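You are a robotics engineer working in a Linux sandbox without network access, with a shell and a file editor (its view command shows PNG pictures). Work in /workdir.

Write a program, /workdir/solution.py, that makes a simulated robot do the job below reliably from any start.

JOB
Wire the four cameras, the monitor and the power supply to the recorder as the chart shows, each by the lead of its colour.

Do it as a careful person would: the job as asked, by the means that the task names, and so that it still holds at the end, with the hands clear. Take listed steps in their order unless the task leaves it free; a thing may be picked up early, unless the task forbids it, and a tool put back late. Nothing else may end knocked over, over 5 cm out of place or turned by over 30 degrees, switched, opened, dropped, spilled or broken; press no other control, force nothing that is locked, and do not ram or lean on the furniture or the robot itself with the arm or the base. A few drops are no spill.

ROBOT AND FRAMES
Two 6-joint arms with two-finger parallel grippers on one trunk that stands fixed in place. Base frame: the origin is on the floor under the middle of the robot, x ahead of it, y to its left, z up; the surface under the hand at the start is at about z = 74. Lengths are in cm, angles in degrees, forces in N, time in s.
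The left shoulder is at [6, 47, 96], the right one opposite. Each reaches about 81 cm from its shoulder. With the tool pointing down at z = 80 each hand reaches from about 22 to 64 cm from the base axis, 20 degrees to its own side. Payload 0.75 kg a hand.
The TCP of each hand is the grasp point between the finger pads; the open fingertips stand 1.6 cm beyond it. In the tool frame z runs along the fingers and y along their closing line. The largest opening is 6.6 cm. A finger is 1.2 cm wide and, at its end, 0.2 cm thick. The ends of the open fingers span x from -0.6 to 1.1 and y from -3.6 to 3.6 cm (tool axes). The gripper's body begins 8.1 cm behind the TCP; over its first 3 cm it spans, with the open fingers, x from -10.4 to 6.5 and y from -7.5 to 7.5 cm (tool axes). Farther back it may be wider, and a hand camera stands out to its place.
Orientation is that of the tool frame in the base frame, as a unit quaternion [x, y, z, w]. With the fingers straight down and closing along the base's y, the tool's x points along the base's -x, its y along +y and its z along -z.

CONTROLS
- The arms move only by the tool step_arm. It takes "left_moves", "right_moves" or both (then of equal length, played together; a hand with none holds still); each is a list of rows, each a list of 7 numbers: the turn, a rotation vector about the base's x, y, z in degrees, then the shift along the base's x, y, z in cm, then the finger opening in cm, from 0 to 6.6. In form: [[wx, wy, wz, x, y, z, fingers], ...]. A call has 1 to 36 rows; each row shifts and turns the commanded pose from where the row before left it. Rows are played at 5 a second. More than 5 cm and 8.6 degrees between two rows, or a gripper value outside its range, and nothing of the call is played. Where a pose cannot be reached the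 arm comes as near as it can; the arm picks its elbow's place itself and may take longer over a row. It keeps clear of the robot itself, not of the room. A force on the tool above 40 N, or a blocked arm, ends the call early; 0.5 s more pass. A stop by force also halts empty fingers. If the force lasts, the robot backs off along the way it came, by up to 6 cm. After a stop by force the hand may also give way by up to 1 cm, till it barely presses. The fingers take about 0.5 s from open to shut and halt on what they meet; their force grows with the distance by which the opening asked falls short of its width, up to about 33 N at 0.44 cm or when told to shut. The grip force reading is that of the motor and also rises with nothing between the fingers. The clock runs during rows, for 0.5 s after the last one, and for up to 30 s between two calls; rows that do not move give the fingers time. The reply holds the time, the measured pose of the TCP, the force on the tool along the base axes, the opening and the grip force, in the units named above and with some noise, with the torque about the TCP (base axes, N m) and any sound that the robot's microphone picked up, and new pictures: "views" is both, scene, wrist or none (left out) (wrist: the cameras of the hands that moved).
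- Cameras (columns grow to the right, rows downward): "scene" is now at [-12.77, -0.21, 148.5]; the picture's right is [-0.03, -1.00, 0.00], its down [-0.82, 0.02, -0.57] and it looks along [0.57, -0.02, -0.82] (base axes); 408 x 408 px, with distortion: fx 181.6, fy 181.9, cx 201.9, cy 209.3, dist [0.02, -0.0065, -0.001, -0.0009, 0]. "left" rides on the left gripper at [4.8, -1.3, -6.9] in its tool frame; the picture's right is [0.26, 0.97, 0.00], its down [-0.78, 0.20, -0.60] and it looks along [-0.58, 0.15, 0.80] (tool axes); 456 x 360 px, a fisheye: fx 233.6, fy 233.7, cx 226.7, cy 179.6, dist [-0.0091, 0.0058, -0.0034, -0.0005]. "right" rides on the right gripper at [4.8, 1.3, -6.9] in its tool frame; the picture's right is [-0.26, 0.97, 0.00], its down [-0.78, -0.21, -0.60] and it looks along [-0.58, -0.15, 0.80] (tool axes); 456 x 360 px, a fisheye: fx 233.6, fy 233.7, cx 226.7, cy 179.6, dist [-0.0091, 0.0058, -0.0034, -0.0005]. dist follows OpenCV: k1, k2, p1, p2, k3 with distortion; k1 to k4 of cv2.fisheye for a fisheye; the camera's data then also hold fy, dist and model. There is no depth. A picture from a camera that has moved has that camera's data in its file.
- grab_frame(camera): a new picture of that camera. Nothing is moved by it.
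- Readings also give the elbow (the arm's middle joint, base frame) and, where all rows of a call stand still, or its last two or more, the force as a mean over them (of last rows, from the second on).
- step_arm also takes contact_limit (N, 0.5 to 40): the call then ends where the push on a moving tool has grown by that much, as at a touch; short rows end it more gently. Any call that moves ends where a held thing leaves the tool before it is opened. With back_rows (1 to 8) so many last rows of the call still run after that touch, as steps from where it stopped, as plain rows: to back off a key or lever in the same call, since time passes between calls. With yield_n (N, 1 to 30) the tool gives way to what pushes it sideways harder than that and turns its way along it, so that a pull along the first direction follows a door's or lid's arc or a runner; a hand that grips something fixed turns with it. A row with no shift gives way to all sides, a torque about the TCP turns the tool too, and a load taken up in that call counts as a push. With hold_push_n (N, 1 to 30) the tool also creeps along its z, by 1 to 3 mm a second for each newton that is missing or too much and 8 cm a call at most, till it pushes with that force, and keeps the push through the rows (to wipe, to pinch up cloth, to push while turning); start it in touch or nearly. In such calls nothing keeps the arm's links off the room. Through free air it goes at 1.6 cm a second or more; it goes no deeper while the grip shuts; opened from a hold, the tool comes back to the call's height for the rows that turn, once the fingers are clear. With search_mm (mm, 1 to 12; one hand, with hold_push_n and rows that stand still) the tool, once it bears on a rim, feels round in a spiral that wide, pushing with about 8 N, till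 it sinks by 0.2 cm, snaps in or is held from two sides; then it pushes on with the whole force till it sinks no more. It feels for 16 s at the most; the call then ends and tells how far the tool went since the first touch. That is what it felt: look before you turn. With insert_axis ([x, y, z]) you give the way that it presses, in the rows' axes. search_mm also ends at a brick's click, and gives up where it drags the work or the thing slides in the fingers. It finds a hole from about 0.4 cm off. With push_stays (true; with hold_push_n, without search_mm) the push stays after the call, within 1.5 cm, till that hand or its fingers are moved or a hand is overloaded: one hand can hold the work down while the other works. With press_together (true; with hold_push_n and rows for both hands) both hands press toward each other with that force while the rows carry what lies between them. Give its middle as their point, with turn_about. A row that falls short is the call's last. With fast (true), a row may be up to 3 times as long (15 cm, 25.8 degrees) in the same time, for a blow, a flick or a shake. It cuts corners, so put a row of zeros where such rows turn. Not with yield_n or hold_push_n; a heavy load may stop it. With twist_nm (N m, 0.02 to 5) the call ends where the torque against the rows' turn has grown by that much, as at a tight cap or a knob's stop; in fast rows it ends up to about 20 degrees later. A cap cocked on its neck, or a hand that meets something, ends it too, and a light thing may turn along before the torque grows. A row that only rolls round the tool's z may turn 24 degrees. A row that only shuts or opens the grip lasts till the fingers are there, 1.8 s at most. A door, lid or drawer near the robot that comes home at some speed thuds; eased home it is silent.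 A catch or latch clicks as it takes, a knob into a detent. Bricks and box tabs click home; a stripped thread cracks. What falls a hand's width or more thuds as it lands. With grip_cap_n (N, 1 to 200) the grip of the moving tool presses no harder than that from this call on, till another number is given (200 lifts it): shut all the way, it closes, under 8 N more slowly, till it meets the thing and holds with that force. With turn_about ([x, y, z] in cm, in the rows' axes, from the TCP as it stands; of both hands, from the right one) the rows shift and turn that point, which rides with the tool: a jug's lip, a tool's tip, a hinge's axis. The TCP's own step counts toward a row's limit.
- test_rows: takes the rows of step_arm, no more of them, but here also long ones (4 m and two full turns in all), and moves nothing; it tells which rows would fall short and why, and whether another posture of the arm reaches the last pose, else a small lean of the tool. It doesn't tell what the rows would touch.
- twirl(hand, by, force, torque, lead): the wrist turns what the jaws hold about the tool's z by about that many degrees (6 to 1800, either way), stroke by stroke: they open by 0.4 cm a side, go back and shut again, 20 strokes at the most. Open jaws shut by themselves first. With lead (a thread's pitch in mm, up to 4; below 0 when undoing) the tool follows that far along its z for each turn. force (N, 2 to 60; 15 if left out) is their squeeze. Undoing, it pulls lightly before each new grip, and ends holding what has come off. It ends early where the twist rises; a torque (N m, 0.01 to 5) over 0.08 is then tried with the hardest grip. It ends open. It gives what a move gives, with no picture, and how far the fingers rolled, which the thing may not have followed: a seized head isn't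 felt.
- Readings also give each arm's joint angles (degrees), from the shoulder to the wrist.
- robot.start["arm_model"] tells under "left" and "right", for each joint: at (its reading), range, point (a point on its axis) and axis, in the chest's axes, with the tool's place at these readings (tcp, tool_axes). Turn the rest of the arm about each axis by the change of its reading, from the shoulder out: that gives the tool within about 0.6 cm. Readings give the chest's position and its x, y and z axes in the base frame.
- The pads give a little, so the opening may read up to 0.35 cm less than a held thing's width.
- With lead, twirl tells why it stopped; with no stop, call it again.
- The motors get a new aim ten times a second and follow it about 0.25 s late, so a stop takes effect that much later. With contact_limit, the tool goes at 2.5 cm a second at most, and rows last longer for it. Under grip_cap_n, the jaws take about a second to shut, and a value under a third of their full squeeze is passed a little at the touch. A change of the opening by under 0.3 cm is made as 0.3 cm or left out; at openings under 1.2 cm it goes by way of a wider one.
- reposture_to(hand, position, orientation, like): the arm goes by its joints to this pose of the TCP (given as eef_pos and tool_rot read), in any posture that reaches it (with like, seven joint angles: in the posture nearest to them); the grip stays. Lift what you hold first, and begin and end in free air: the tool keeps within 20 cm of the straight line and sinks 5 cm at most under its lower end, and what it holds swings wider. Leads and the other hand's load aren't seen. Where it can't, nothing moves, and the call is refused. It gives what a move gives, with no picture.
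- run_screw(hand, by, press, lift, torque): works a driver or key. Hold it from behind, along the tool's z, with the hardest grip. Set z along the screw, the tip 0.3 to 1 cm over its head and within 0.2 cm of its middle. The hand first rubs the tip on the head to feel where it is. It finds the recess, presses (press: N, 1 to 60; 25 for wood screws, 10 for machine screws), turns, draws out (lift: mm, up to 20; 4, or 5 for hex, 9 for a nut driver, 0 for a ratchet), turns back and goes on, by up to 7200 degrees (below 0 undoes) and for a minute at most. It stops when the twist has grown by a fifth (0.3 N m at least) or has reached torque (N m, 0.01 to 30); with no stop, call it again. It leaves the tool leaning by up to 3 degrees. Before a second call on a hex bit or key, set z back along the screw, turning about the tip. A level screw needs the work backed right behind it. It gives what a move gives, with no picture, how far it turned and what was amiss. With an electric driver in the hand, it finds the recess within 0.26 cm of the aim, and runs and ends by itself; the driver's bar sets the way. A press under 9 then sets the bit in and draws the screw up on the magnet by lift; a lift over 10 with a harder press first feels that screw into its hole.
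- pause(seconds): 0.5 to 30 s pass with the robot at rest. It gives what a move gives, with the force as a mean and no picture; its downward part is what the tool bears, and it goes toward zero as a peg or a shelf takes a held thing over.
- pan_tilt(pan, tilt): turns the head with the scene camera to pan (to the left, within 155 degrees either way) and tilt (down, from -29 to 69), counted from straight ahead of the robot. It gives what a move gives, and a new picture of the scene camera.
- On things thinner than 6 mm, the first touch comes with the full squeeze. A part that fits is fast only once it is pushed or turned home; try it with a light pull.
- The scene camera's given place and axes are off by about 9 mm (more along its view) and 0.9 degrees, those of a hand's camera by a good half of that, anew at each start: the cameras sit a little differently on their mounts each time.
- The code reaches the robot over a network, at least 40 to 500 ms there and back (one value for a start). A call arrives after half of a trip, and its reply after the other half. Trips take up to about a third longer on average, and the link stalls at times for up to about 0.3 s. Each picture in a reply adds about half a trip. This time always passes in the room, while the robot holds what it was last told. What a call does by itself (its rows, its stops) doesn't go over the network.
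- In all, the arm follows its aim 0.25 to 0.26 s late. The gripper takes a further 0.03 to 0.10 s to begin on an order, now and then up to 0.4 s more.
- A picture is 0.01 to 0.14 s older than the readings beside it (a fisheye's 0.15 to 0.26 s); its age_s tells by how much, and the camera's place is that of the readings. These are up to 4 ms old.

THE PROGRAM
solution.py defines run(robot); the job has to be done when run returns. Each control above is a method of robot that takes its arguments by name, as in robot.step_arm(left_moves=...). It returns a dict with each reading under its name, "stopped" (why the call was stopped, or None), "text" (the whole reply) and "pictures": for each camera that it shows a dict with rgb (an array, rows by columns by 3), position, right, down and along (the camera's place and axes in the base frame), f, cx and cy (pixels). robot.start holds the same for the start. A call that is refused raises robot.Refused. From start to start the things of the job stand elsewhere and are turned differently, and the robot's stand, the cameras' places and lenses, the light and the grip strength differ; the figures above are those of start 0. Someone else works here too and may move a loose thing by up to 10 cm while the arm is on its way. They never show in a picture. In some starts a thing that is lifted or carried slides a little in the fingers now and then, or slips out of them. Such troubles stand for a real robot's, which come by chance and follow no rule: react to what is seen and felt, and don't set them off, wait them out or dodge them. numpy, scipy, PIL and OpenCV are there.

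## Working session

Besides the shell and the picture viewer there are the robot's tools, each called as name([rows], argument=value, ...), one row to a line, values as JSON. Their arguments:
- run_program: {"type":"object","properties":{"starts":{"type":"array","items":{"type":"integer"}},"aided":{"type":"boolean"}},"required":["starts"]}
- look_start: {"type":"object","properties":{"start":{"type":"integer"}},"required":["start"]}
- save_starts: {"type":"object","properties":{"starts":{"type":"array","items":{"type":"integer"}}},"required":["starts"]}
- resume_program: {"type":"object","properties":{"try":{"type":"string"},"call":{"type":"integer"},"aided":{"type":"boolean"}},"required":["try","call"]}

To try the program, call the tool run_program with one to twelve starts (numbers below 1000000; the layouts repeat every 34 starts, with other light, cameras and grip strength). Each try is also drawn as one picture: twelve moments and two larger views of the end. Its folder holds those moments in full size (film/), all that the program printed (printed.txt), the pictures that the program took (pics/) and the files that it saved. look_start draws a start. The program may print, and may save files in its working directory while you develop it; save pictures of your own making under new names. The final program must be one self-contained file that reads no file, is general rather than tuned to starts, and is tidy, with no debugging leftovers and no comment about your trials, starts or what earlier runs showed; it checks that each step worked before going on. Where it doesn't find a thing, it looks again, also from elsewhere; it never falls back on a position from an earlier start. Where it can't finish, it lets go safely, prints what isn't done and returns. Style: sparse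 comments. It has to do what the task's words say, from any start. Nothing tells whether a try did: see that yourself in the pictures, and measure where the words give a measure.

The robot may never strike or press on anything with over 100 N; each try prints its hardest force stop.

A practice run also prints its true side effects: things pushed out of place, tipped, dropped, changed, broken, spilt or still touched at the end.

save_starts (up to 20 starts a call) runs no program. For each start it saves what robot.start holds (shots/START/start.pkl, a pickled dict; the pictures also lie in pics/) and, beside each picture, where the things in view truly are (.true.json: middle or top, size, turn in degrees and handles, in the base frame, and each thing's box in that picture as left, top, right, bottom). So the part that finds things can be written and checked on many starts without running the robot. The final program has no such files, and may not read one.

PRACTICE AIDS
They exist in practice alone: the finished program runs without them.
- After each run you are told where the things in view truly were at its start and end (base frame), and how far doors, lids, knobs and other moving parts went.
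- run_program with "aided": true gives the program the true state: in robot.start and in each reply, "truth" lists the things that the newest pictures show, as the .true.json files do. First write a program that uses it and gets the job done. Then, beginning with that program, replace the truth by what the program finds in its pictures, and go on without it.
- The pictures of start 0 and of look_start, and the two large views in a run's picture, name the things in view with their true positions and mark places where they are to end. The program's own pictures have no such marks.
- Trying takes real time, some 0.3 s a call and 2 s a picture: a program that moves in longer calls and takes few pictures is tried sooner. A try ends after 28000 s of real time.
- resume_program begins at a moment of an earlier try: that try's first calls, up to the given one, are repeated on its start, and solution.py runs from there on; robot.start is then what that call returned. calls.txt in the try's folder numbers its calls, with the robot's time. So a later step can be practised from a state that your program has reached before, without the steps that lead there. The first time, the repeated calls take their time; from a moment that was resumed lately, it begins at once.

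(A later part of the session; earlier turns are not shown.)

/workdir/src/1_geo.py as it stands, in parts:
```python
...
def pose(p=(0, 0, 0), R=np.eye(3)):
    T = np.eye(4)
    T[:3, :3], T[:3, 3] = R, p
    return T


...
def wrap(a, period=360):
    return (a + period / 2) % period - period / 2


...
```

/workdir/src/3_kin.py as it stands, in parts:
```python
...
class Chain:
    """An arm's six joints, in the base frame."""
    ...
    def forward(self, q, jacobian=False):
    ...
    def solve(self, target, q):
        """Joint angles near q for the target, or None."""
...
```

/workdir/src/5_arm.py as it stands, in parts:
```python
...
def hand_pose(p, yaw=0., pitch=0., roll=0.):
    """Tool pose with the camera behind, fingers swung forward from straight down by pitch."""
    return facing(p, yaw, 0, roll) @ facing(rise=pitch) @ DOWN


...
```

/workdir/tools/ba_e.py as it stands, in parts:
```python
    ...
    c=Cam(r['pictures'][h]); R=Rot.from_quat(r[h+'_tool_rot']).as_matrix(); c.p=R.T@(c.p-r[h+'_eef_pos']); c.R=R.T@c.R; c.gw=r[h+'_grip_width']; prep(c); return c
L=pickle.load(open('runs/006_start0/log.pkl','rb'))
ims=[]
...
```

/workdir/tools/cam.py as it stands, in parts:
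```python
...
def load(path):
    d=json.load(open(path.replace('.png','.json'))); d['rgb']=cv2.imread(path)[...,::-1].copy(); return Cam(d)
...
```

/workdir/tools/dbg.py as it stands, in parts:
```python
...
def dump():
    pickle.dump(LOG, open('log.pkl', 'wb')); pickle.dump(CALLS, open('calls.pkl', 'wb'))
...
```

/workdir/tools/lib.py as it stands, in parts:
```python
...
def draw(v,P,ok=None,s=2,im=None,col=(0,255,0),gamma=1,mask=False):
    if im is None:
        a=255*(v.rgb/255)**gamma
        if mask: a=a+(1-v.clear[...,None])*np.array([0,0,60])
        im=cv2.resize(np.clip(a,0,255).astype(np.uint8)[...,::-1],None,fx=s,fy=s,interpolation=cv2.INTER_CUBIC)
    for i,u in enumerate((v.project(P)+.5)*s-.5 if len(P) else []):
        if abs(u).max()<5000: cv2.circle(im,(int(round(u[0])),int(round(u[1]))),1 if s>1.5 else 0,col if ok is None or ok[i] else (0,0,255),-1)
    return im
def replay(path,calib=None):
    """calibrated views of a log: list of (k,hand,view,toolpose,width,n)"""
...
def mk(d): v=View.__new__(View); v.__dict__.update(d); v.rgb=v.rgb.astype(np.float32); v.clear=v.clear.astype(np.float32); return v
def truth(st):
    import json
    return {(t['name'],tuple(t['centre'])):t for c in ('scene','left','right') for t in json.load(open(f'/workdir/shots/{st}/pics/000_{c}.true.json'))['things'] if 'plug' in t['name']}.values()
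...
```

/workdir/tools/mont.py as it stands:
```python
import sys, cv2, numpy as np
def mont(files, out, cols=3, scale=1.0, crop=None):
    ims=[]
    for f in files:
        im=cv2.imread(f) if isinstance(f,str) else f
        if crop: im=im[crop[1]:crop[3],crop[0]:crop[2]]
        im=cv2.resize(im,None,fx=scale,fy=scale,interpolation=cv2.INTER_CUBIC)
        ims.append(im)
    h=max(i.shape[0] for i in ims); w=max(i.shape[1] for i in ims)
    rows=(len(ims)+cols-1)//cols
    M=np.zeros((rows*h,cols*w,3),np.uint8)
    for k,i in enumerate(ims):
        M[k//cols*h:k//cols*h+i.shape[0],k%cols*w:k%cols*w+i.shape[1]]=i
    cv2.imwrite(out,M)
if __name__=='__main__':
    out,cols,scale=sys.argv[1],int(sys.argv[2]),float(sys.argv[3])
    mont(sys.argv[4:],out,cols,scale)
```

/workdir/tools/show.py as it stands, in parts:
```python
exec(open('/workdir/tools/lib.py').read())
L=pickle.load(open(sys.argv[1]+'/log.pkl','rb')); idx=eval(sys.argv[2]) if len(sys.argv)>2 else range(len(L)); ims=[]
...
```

View /workdir/runs/014_start34/film.png

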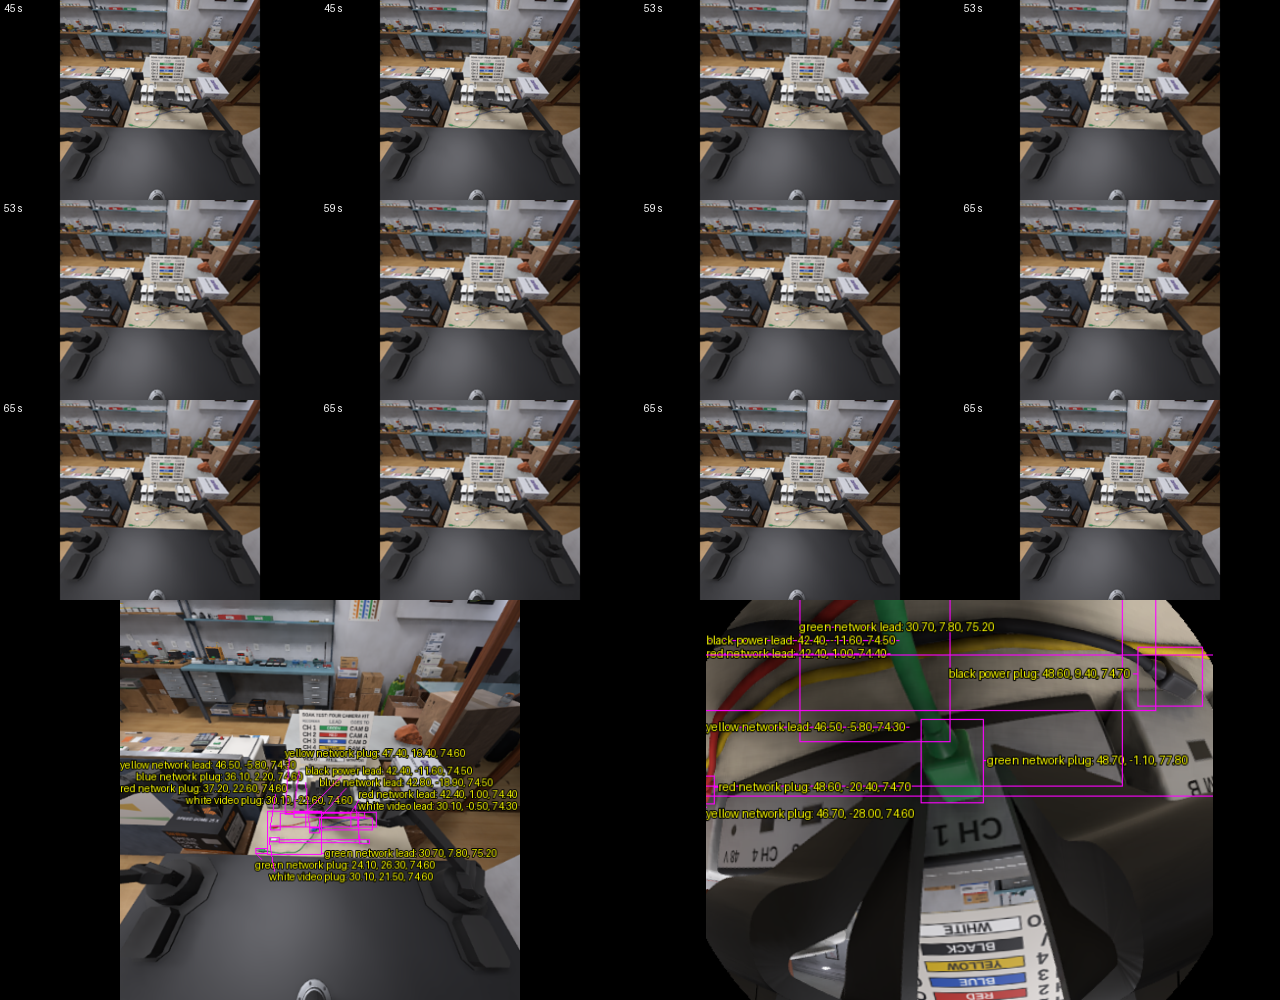

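View /workdir/v/a.png

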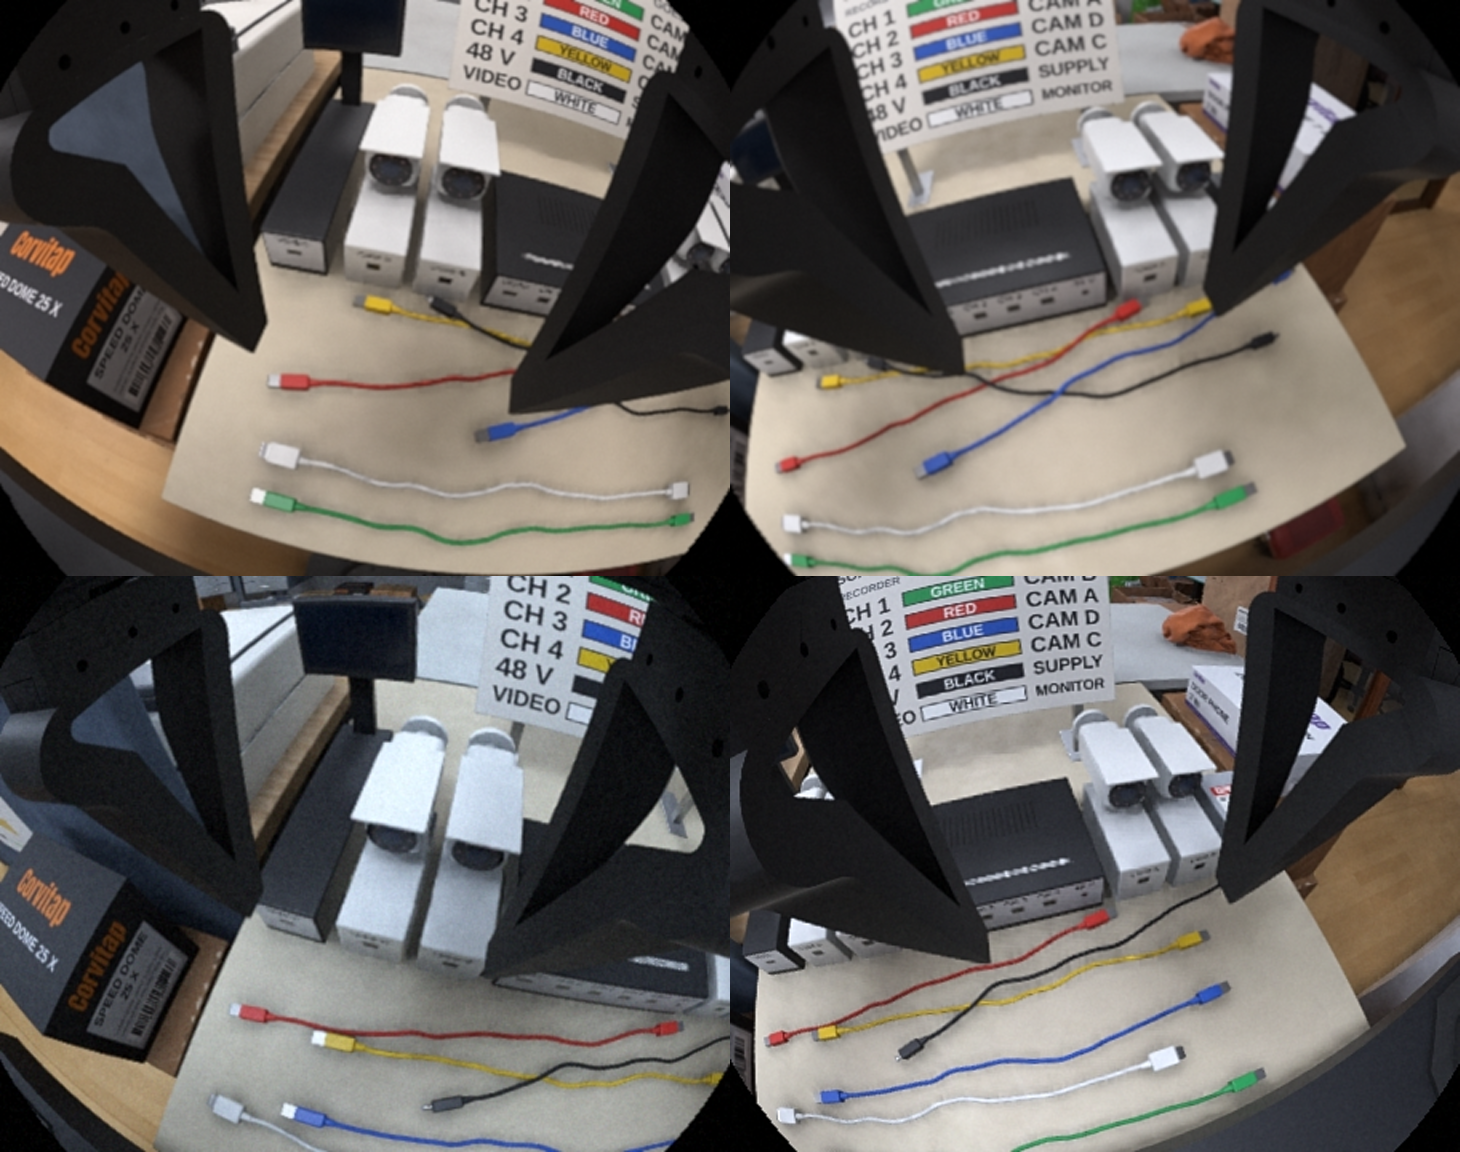

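```bash
cd /workdir && python3 - <<'EOF'
exec(open('/workdir/tools/lib.py').read())
S=pickle.load(open('tools/startviews.pkl','rb')); print(type(S), len(S)); k=list(S)[0] if isinstance(S,dict) else 0; print(k, type(S[k]), [type(x) for x in S[k]] if not isinstance(S[k],dict) else S[k].keys())
C,mounts,out=replay('runs/006_start0/log.pkl')
print([(k,h,n,f'{P[:3,3].round(0)}') for k,h,v,P,w,n in out])
pickle.dump([(k,h,v.__dict__,P,w,n) for k,h,v,P,w,n in out],open('/tmp/out0.pkl','wb'))
EOF
```

```text
<class 'list'> 38
0 <class 'tuple'> [<class 'int'>, <class 'list'>, <class 'numpy.ndarray'>]
[(0, 'left', 210, '[-18.  21.  28.]'), (0, 'right', 305, '[-18.  -7.  28.]'), (1, 'left', 79, '[-28.  47.  29.]'), (1, 'right', 75, '[-28. -35.  29.]'), (2, 'left', 28, '[-14.  41.  12.]'), (2, 'right', 202, '[-15. -26.  12.]'), (3, 'left', 71, '[-13.  32.   7.]'), (3, 'right', 161, '[-14. -18.   7.]'), (4, 'left', 101, '[-11.  22.   5.]'), (4, 'right', 197, '[-13.  -8.   5.]'), (5, 'left', 70, '[-11.  31.   8.]'), (5, 'right', 182, '[-12.   4.   8.]'), (6, 'left', 143, '[-11.   9.   8.]'), (6, 'right', 109, '[-11. -22.   8.]'), (7, 'left', 59, '[-14.  29.   7.]'), (7, 'right', 110, '[-15. -14.   8.]'), (8, 'left', 172, '[-14.  29.   8.]'), (8, 'right', 215, '[-15. -14.   8.]'), (9, 'left', 76, '[-20.  29.  12.]'), (9, 'right', 78, '[-20. -15.  12.]'), (10, 'left', 28, '[-14.  28.   8.]'), (10, 'right', 42, '[-15. -14.   8.]'), (11, 'left', 0, '[-22.  33.  10.]'), (11, 'right', 30, '[-22. -18.   9.]'), (12, 'left', 130, '[-23.  29.  16.]'), (12, 'right', 179, '[-23. -14.  16.]'), (13, 'left', 295, '[-13.  32.  11.]'), (13, 'right', 292, '[-14. -19.  11.]')]
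```

```bash
cd /workdir && python3 - <<'EOF'
exec(open('/workdir/tools/lib.py').read())
out=pickle.load(open('/tmp/out0.pkl','rb'))
def box(x0,x1,y0,y1,z0,z1):
    c=np.array(list(itertools.product((x0,x1),(y0,y1),(z0,z1))),float); P=[]
    for a,b in itertools.combinations(c,2):
        if (a!=b).sum()==1: P.append(np.linspace(a,b,30))
    return np.vstack(P)
P=np.vstack([box(9,22,y-3,y+3,6.3,12.5) for y in (24,16.5,-16.5,-24)])
ims=[]
for i in (0,1,2,3,24,25):
    k,h,d,T,w,n=out[i]; v=mk(d); ims.append(draw(v,P,s=1.4)[::-1,::-1].copy())
mont(ims,'v/a.png',2)
S=pickle.load(open('tools/startviews.pkl','rb'))
print(S[0][2], type(S[0][1][0]))
EOF
```

```text
[[ 1.   -0.01  0.   50.05]
 [ 0.01  1.    0.   -6.63]
 [-0.   -0.    1.   74.15]
 [ 0.    0.    0.    1.  ]] <class 'tuple'>
```

View /workdir/v/a.png

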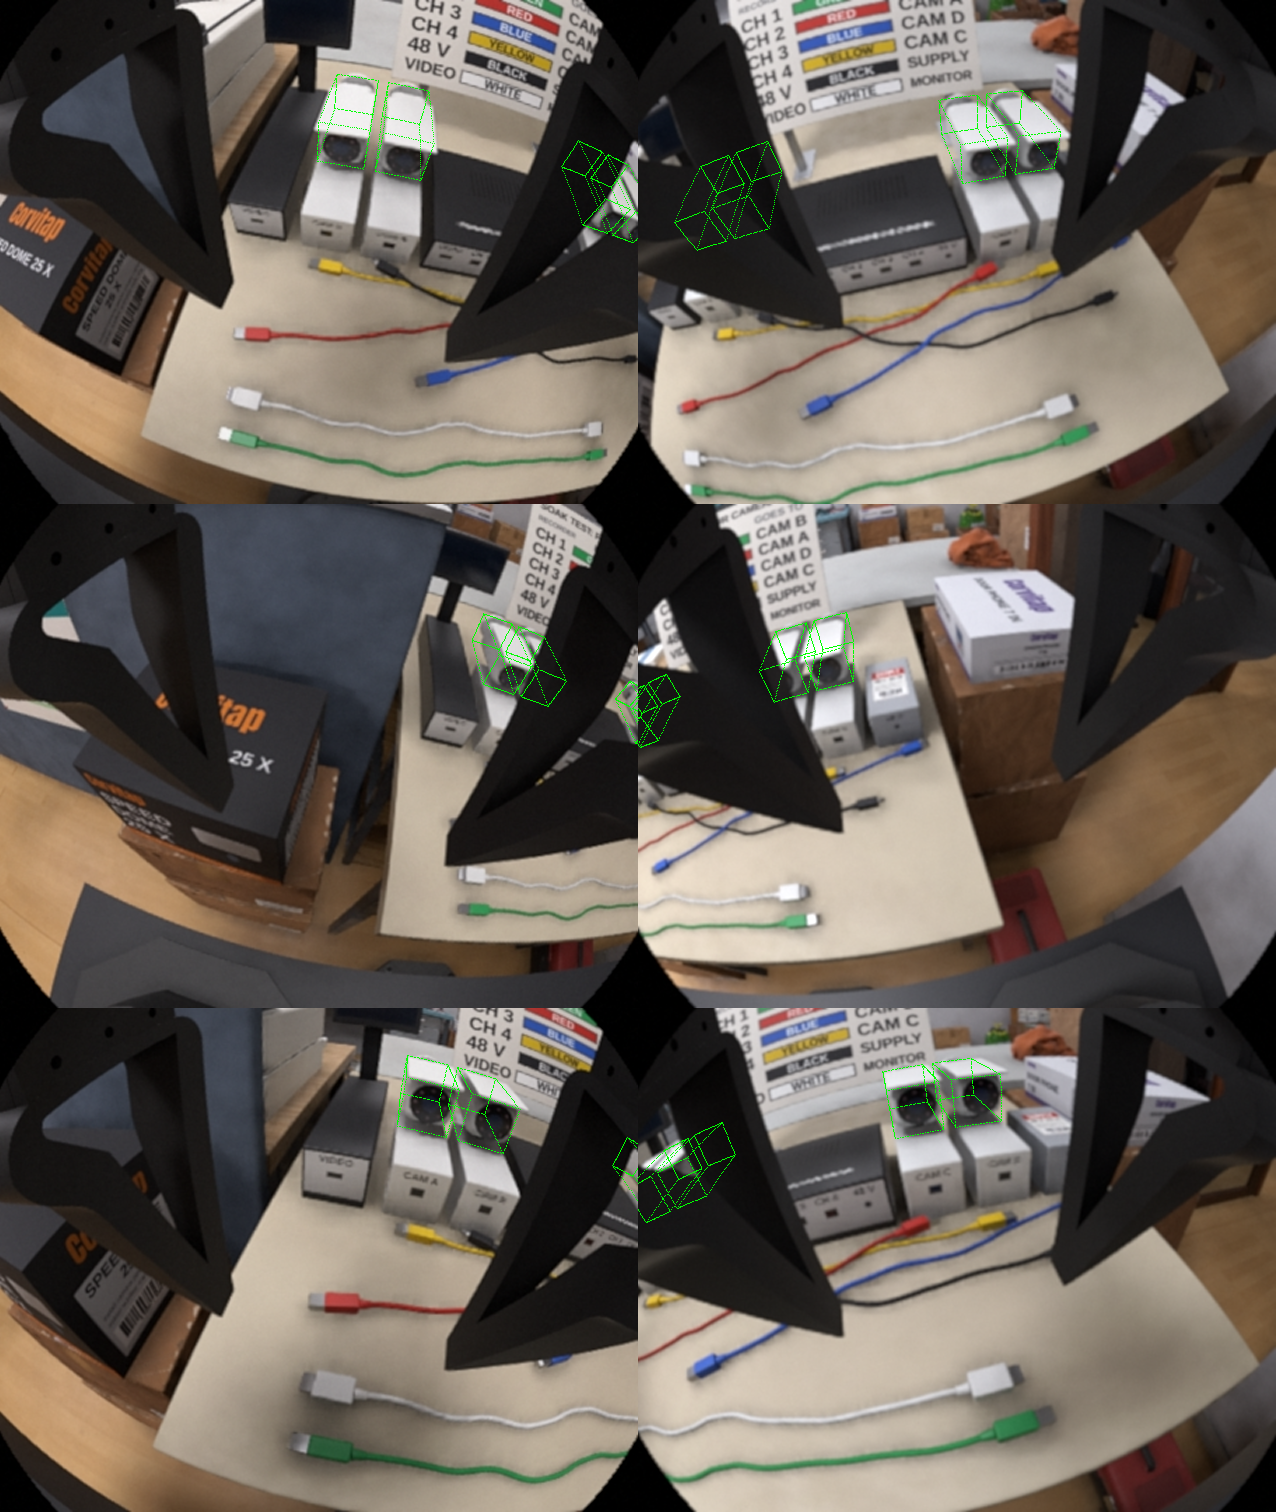

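```bash
cd /workdir && python3 - <<'EOF'
exec(open('/workdir/tools/lib.py').read())
S=pickle.load(open('tools/startviews.pkl','rb'))
LAY={}
for st,views,B in S[:34]:
    o=np.array([50 if B[0,3]>47.5 else 45, B[1,3],74]); d={}
    for t in truth(st):
        d.setdefault(t['name'].split()[0],[]).append((*(np.array(t['centre'])-o).round(1),wrap(t['yaw']+90),t['tilt']))
    LAY[st]=(o,d)
    print(st,o[:2].round(0),' | '.join(c[:2]+' '+' '.join('(%.0f,%.0f,%.0f%s)'%(p[0],p[1],p[3],'' if abs(p[4]-90)<12 and p[2]<.9 else ' z%.1f t%d'%(p[2],p[4])) for p in sorted(d[c],key=lambda p:-p[1])) for c in sorted(d)))
pickle.dump(LAY,open('tools/layouts.pkl','wb'))
EOF
```

```text
0 [50. -7.] bl (-1,16,67) (-9,-27,-89) | bl (-14,9,109) (-2,-34,-79) | gr (-24,28,91) (-24,-17,-89) | re (-13,29,102) (-1,-14,-71) | wh (-20,28,90) (-20,-16,-90)
1 [50. -6.] bl (-12,27,107) (-9,-17,-93) | bl (-13,11,95) (-13,-34,-92) | gr (-21,14,96) (-20,-30,-93) | re (-12,21,77) (-17,-23,-89) | wh (-18,29,87) (-21,-15,-98)
2 [50. -6.] bl (-2,20,88) (-3,-24,-92) | bl (-15,31,91) (-14,-13,-89) | gr (-24,22,90) (-24,-22,-88) | re (-18,17,89) (-18,-28,-92) | wh (-20,27,90) (-22,-17,-99)
3 [50.  3.] bl (-16,14,101) (-10,-30,-83) | bl (-11,18,82) (-18,-25,-97) | gr (-25,21,91) (-25,-23,-89) | re (-16,21,77) (-21,-23,-94) | wh (-17,30,81) (-19,-14,-82)
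4 [50. -7.] bl (-5,15,91) (-4,-29,-89) | bl (-14,13,91) (-13,-31,-89) | gr (-24,20,90) (-24,-25,-89) | re (-17,24,176) (-23,-20,168) | wh (-20,31,97) (-20,-12,-90)
5 [50.  3.] bl (-5,11,100 z1.1 t93) (-7,-32,-103) | bl (-14,19,86) (-17,-25,-94) | gr (-26,21,93) (-23,-24,-87) | re (-17,12,89) (-18,-32,-91) | wh (-20,28,90) (-20,-16,-90)
6 [45. -2.] bl (-10,11,85) (-8,-32,-82) | bl (-14,16,101) (-2,-27,-77) | gr (-25,19,96) (-21,-25,-84) | re (-16,23,90) (-16,-21,-90) | wh (-20,28,90) (-20,-16,-90)
7 [45. -1.] bl (-12,13,114) (-1,-29,-79) | bl (-17,25,93) (-14,-20,-87) | gr (-24,25,89) (-25,-19,-91) | re (-9,33,100) (-2,-11,-80) | wh (-19,32,90) (-20,-12,-90)
8 [50. -7.] bl (-2,20,89) (-3,-24,-91) | bl (-14,12,91) (-13,-32,-89) | gr (-24,23,92) (-22,-21,-88) | re (-18,22,91) (-18,-23,-89) | wh (-21,31,90) (-21,-13,-90)
9 [45. -7.] bl (-11,14,101) (-4,-29,-83) | bl (-3,24,90) (-3,-21,-90) | gr (-24,18,88) (-25,-27,-92) | re (-16,27,84) (-22,-17,-95) | wh (-11,33,77) (-19,-10,-96)
10 [50. -1.] bl (-2,18,93) (-2,-26,-90) | bl (-15,17,82) (-21,-27,-98) | gr (-24,27,88) (-26,-18,-92) | re (-8,13,90) (-8,-31,-90) | wh (-20,28,90) (-18,-16,-85)
11 [50. -7.] bl (-8,12,83) (-14,-32,-97) | bl (-17,24,88) (-3,-16,-52) | gr (-22,22,88) (-24,-22,-93) | re (-16,12,108) (-21,-30,-114) | wh (-20,34,90) (-20,-10,-88)
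12 [50.  3.] bl (-2,10,78) (-10,-33,-96) | bl (-12,23,88) (-14,-22,-92) | gr (-22,24,91) (-21,-20,-92) | re (-16,21,89) (-16,-24,-90) | wh (-15,31,82) (-22,-12,-102)
13 [45.  8.] bl (-11,10,89) (-12,-34,-91) | bl (-13,20,89) (-14,-24,-91) | gr (-24,21,93) (-21,-24,-86) | re (-18,21,90) (-18,-24,-90) | wh (-18,32,85) (-16,-12,-73)
14 [50. -7.] bl (-8,9,62) (-17,-33,-97) | bl (-14,20,88) (-18,-24,-94) | gr (-26,24,92) (-24,-20,-88) | re (-13,34,95) (-8,-10,-79) | wh (-20,28,90) (-20,-16,-90)
15 [50. -2.] bl (-9,17,88) (-10,-27,-91) | bl (-2,20,96) (-2,-24,-90) | gr (-24,16,89) (-25,-28,-91) | re (-4,10,85) (-9,-34,-98) | wh (-20,28,90) (-20,-16,-90)
16 [50. -7.] bl (-4,12,94) (-1,-32,-86) | bl (-13,23,91) (-12,-22,-89) | gr (-26,18,100) (-23,-26,-89) | re (-17,22,89) (-18,-22,-91) | wh (-23,34,98) (-21,-10,-87)
17 [50.  3.] bl (-10,13,87) (-11,-31,-101) | bl (-2,19,71) (-12,-24,-89) | gr (-24,32,88) (-26,-13,-92) | re (-17,13,91) (-16,-32,-86) | wh (-20,28,90) (-20,-16,-90)
18 [45.  5.] bl (-4,12,94) (-1,-32,-86) | bl (-12,9,98) (-6,-35,-82) | gr (-22,19,87) (-25,-25,-93) | re (-14,29,88) (-16,-15,-92) | wh (-20,30,90) (-20,-14,-90)
19 [45.  5.] bl (-10,10,94) (-7,-34,-86) | bl (-13,25,90) (-13,-19,-90) | gr (-25,20,92) (-23,-24,-88) | re (-18,16,82) (-20,-28,-97) | wh (-18,30,85) (-21,-14,-91)
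20 [45. -1.] bl (-3,9,87) (-7,-35,-92) | bl (-12,21,91) (-12,-23,-89) | gr (-24,30,90) (-25,-15,-90) | re (-16,21,88) (-18,-23,-92) | wh (-20,28,90) (-20,-16,-90)
21 [50.  4.] bl (-2,9,92) (-1,-35,-89) | bl (-13,26,91) (-13,-19,-94) | gr (-24,15,94) (-20,-29,-80) | re (-16,12,98) (-10,-33,-82) | wh (-24,32,94) (-16,-11,-68)
22 [50. -6.] bl (-11,13,84) (-16,-31,-96) | bl (-3,13,84) (-8,-32,-96) | gr (-22,23,89) (-23,-22,-91) | re (-8,31,89) (-3,-13,-77) | wh (-17,34,86) (-20,-10,-94)
23 [45.  3.] bl (-11,9,99) (-4,-35,-81) | bl (-10,18,99) (-3,-26,-81) | gr (-25,18,95) (-21,-26,-85) | re (-18,20,93) (-16,-24,-87) | wh (-20,28,90) (-20,-16,-90)
24 [50. -7.] bl (-1,10,87) (-3,-34,-93) | bl (-14,27,92) (-12,-18,-88) | gr (-25,15,96) (-20,-29,-85) | re (-17,25,87) (-19,-20,-93) | wh (-21,31,91) (-17,-13,-75)
25 [50. -6.] bl (-10,12,96) (-5,-31,-84) | bl (-15,17,91) (-14,-28,-90) | gr (-25,20,92) (-24,-24,-89) | re (-17,27,91) (-20,-17,-95) | wh (-18,34,88) (-21,-10,-90)
26 [45. -2.] bl (-20,12,114 z1.0 t89) (-14,-31,-95) | bl (-10,29,93) (-10,-15,-84) | gr (-24,22,95) (-22,-23,-79) | re (-16,23,90) (-16,-22,-90) | wh (-20,28,90) (-19,-16,-87)
27 [50. -7.] bl (-8,12,89) (-9,-32,-91) | bl (-13,22,91) (-12,-22,-89) | gr (-23,22,95) (-20,-22,-93) | re (-17,20,90) (-18,-24,-90) | wh (-21,34,91) (-19,-10,-79 z1.1 t91)
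28 [50. -6.] bl (-4,15,94) (-2,-29,-86) | bl (-13,24,92) (-17,-20,-102) | gr (-23,27,88) (-24,-17,-92) | re (-17,11,113 z1.1 t93) (-10,-32,-86) | wh (-16,32,85) (-20,-12,-95)
29 [50.  3.] bl (-9,11,84) (-13,-33,-96) | bl (-13,20,85) (-17,-25,-95) | gr (-24,34,89) (-24,-10,-91) | re (-4,15,99) (-3,-30,-88) | wh (-18,35,88) (-20,-10,-92)
30 [45.  7.] bl (-8,9,91) (-8,-35,-93) | bl (-7,18,88) (-14,-26,-97) | gr (-24,27,89) (-25,-17,-91) | re (-16,17,88) (-18,-28,-92) | wh (-20,25,90) (-20,-19,-90)
31 [50. 13.] bl (-4,24,96) (-4,-20,-96) | bl (-4,14,102) (-1,-30,-95) | gr (-23,16,88) (-24,-29,-91) | re (-11,18,67) (-20,-25,-100) | wh (-18,28,76) (-30,-13,-117 z-1.7 t58)
32 [50. -7.] bl (-1,12,77) (-2,-32,-91) | bl (-11,30,87) (-13,-14,-93) | gr (-25,19,97) (-23,-26,-88) | re (-18,26,82) (-18,-19,-85) | wh (-23,33,94) (-21,-11,-87)
33 [45. 14.] bl (-6,11,82) (-8,-32,-89) | bl (-10,10,119) (-5,-33,-89) | gr (-24,18,91) (-24,-27,-89) | re (-18,25,88) (-20,-19,-92) | wh (-13,29,103) (-4,-14,-78 z1.2 t91)
```

```bash
cd /workdir && cat > /tmp/t1.py <<'EOF'
exec(open('/workdir/tools/lib.py').read())
s=pickle.load(open('shots/0/start.pkl','rb'))
FR = np.array([.25, 2, 1.2, .12, .28, .08])
def off(pitch):
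    s, c = np.sin(np.radians(pitch)), np.cos(np.radians(pitch))
    return hand_pose((.4 * c - 1.53 * s, 0, .88 * s + 1.53 * c - .4), 0, pitch)
ch=Chain(s,'left'); print(ch.at, ch.points, ch.axes)
for X in (45,50):
  for y in (-4,0,3,8,15,25,35,47):
    out=[]
    for pitch in (12,20,28,35):
        T=pose((X-1.3,y,77.6))@off(pitch); az=np.degrees(np.arctan2(47-y,X-16))
        q=ch.solve(T,np.array([az,20,80,0,50,az]))
        if q is None: out.append('-'); continue
        J=ch.forward(q,True)[1]; v=np.linalg.solve(J,[1,0,0,0,0,0]); Jm=np.r_[J[:3]*1.8/np.pi,J[3:]]
        f=np.linalg.solve(Jm.T,FR*np.sign(v))[:3]
        out.append('%s f%.0f'%(q.round().astype(int),norm(f+(25,0,0))))
    print(X,y,' | '.join(out))
EOF
python3 /tmp/t1.py
```

```text
[50.94 11.2  84.29  0.13 85.44 50.74] [[  5.99  47.01  91.19]
 [  5.99  47.01  95.99]
 [ 13.34  37.95 124.26]
 [ 25.89  22.49 122.35]
 [ 32.16  14.76 121.39]
 [ 32.03  14.88 110.92]] [[ 0.    0.   -1.  ]
 [ 0.78  0.63  0.  ]
 [ 0.78  0.63  0.  ]
 [-0.63  0.77  0.1 ]
 [ 0.78  0.63 -0.  ]
 [ 0.01 -0.01  1.  ]]
45 -4 - | [ 59  67  32 -18  71  63] f60 | [ 61  62  44 -28  63  72] f46 | [ 63  60  50 -37  58  80] f41
45 0 [ 54  59  46 -10  68  58] f46 | [ 57  55  55 -19  60  65] f41 | [ 59  53  62 -30  54  75] f38 | [ 61  52  67 -41  51  85] f36
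45 3 [ 53  53  59 -11  62  57] f40 | [ 55  50  66 -20  54  66] f38 | [ 58  48  72 -32  49  77] f36 | [ 60  47  77 -44  46  88] f35
45 8 [ 49  45  75 -11  53  55] f37 | [ 52  42  81 -22  46  65] f36 | [ 54  41  86 -35  41  79] f35 | [ 57  41  90 -49  39  93] f34
45 15 [ 44  36  91 -12  45  51] f35 | [ 46  34  97 -24  37  64] f35 | [ 49  33 102 -41  32  82] f34 | [ 51  33 106 -59  31 100] f33
45 25 [ 33  28 108 -11  35  42] f35 | [ 36  26 114 -26  27  58] f34 | [ 38  25 119 -52  22  85] f34 | [ 41  25 123 -80  22 114] f34
45 35 [ 20  22 119  -8  28  27] f35 | [ 21  20 125 -24  18  43] f35 | [ 23  19 131 -68  12  88] f35 | [  25   19  135 -115   16  137] f34
45 47 [  0  19 124   0  25   0] f35 | [  0  17 130   0  13   0] f35 | [  0  16 136   0   0   0] f82 | [  0  17 141   0 -12   0] f34
50 -4 - | - | - | [ 59  69  32 -33  63  70] f59
50 0 - | [ 53  64  37 -17  67  58] f54 | [ 55  60  48 -27  58  67] f44 | [ 57  58  55 -37  53  76] f41
50 3 [ 49  62  41 -10  70  51] f51 | [ 51  57  52 -18  59  59] f43 | [ 53  54  61 -29  52  68] f39 | [ 55  52  66 -40  47  79] f38
50 8 [ 45  52  61 -10  59  50] f41 | [ 48  48  69 -19  50  58] f38 | [ 50  46  76 -31  43  70] f37 | [ 52  45  81 -45  40  84] f36
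50 15 [ 40  42  79 -10  50  46] f37 | [ 42  40  86 -20  41  56] f36 | [ 44  38  93 -36  34  71] f35 | [ 46  37  97 -53  31  89] f34
50 25 [30 33 97 -9 40 36] f36 | [ 32  31 103 -21  30  48] f35 | [ 34  29 109 -42  23  70] f35 | [ 36  29 114 -70  21  99] f34
50 35 [ 17  28 107  -6  34  22] f36 | [ 19  25 114 -17  22  33] f35 | [ 20  24 120 -46  13  63] f36 | [  21   24  125 -100   12  118] f35
50 47 [  0  26 112   0  31   0] f35 | [  0  23 119   0  18   0] f35 | [  0  22 125   0   5   0] f35 | [  0  21 130   0  -7   0] f34
```

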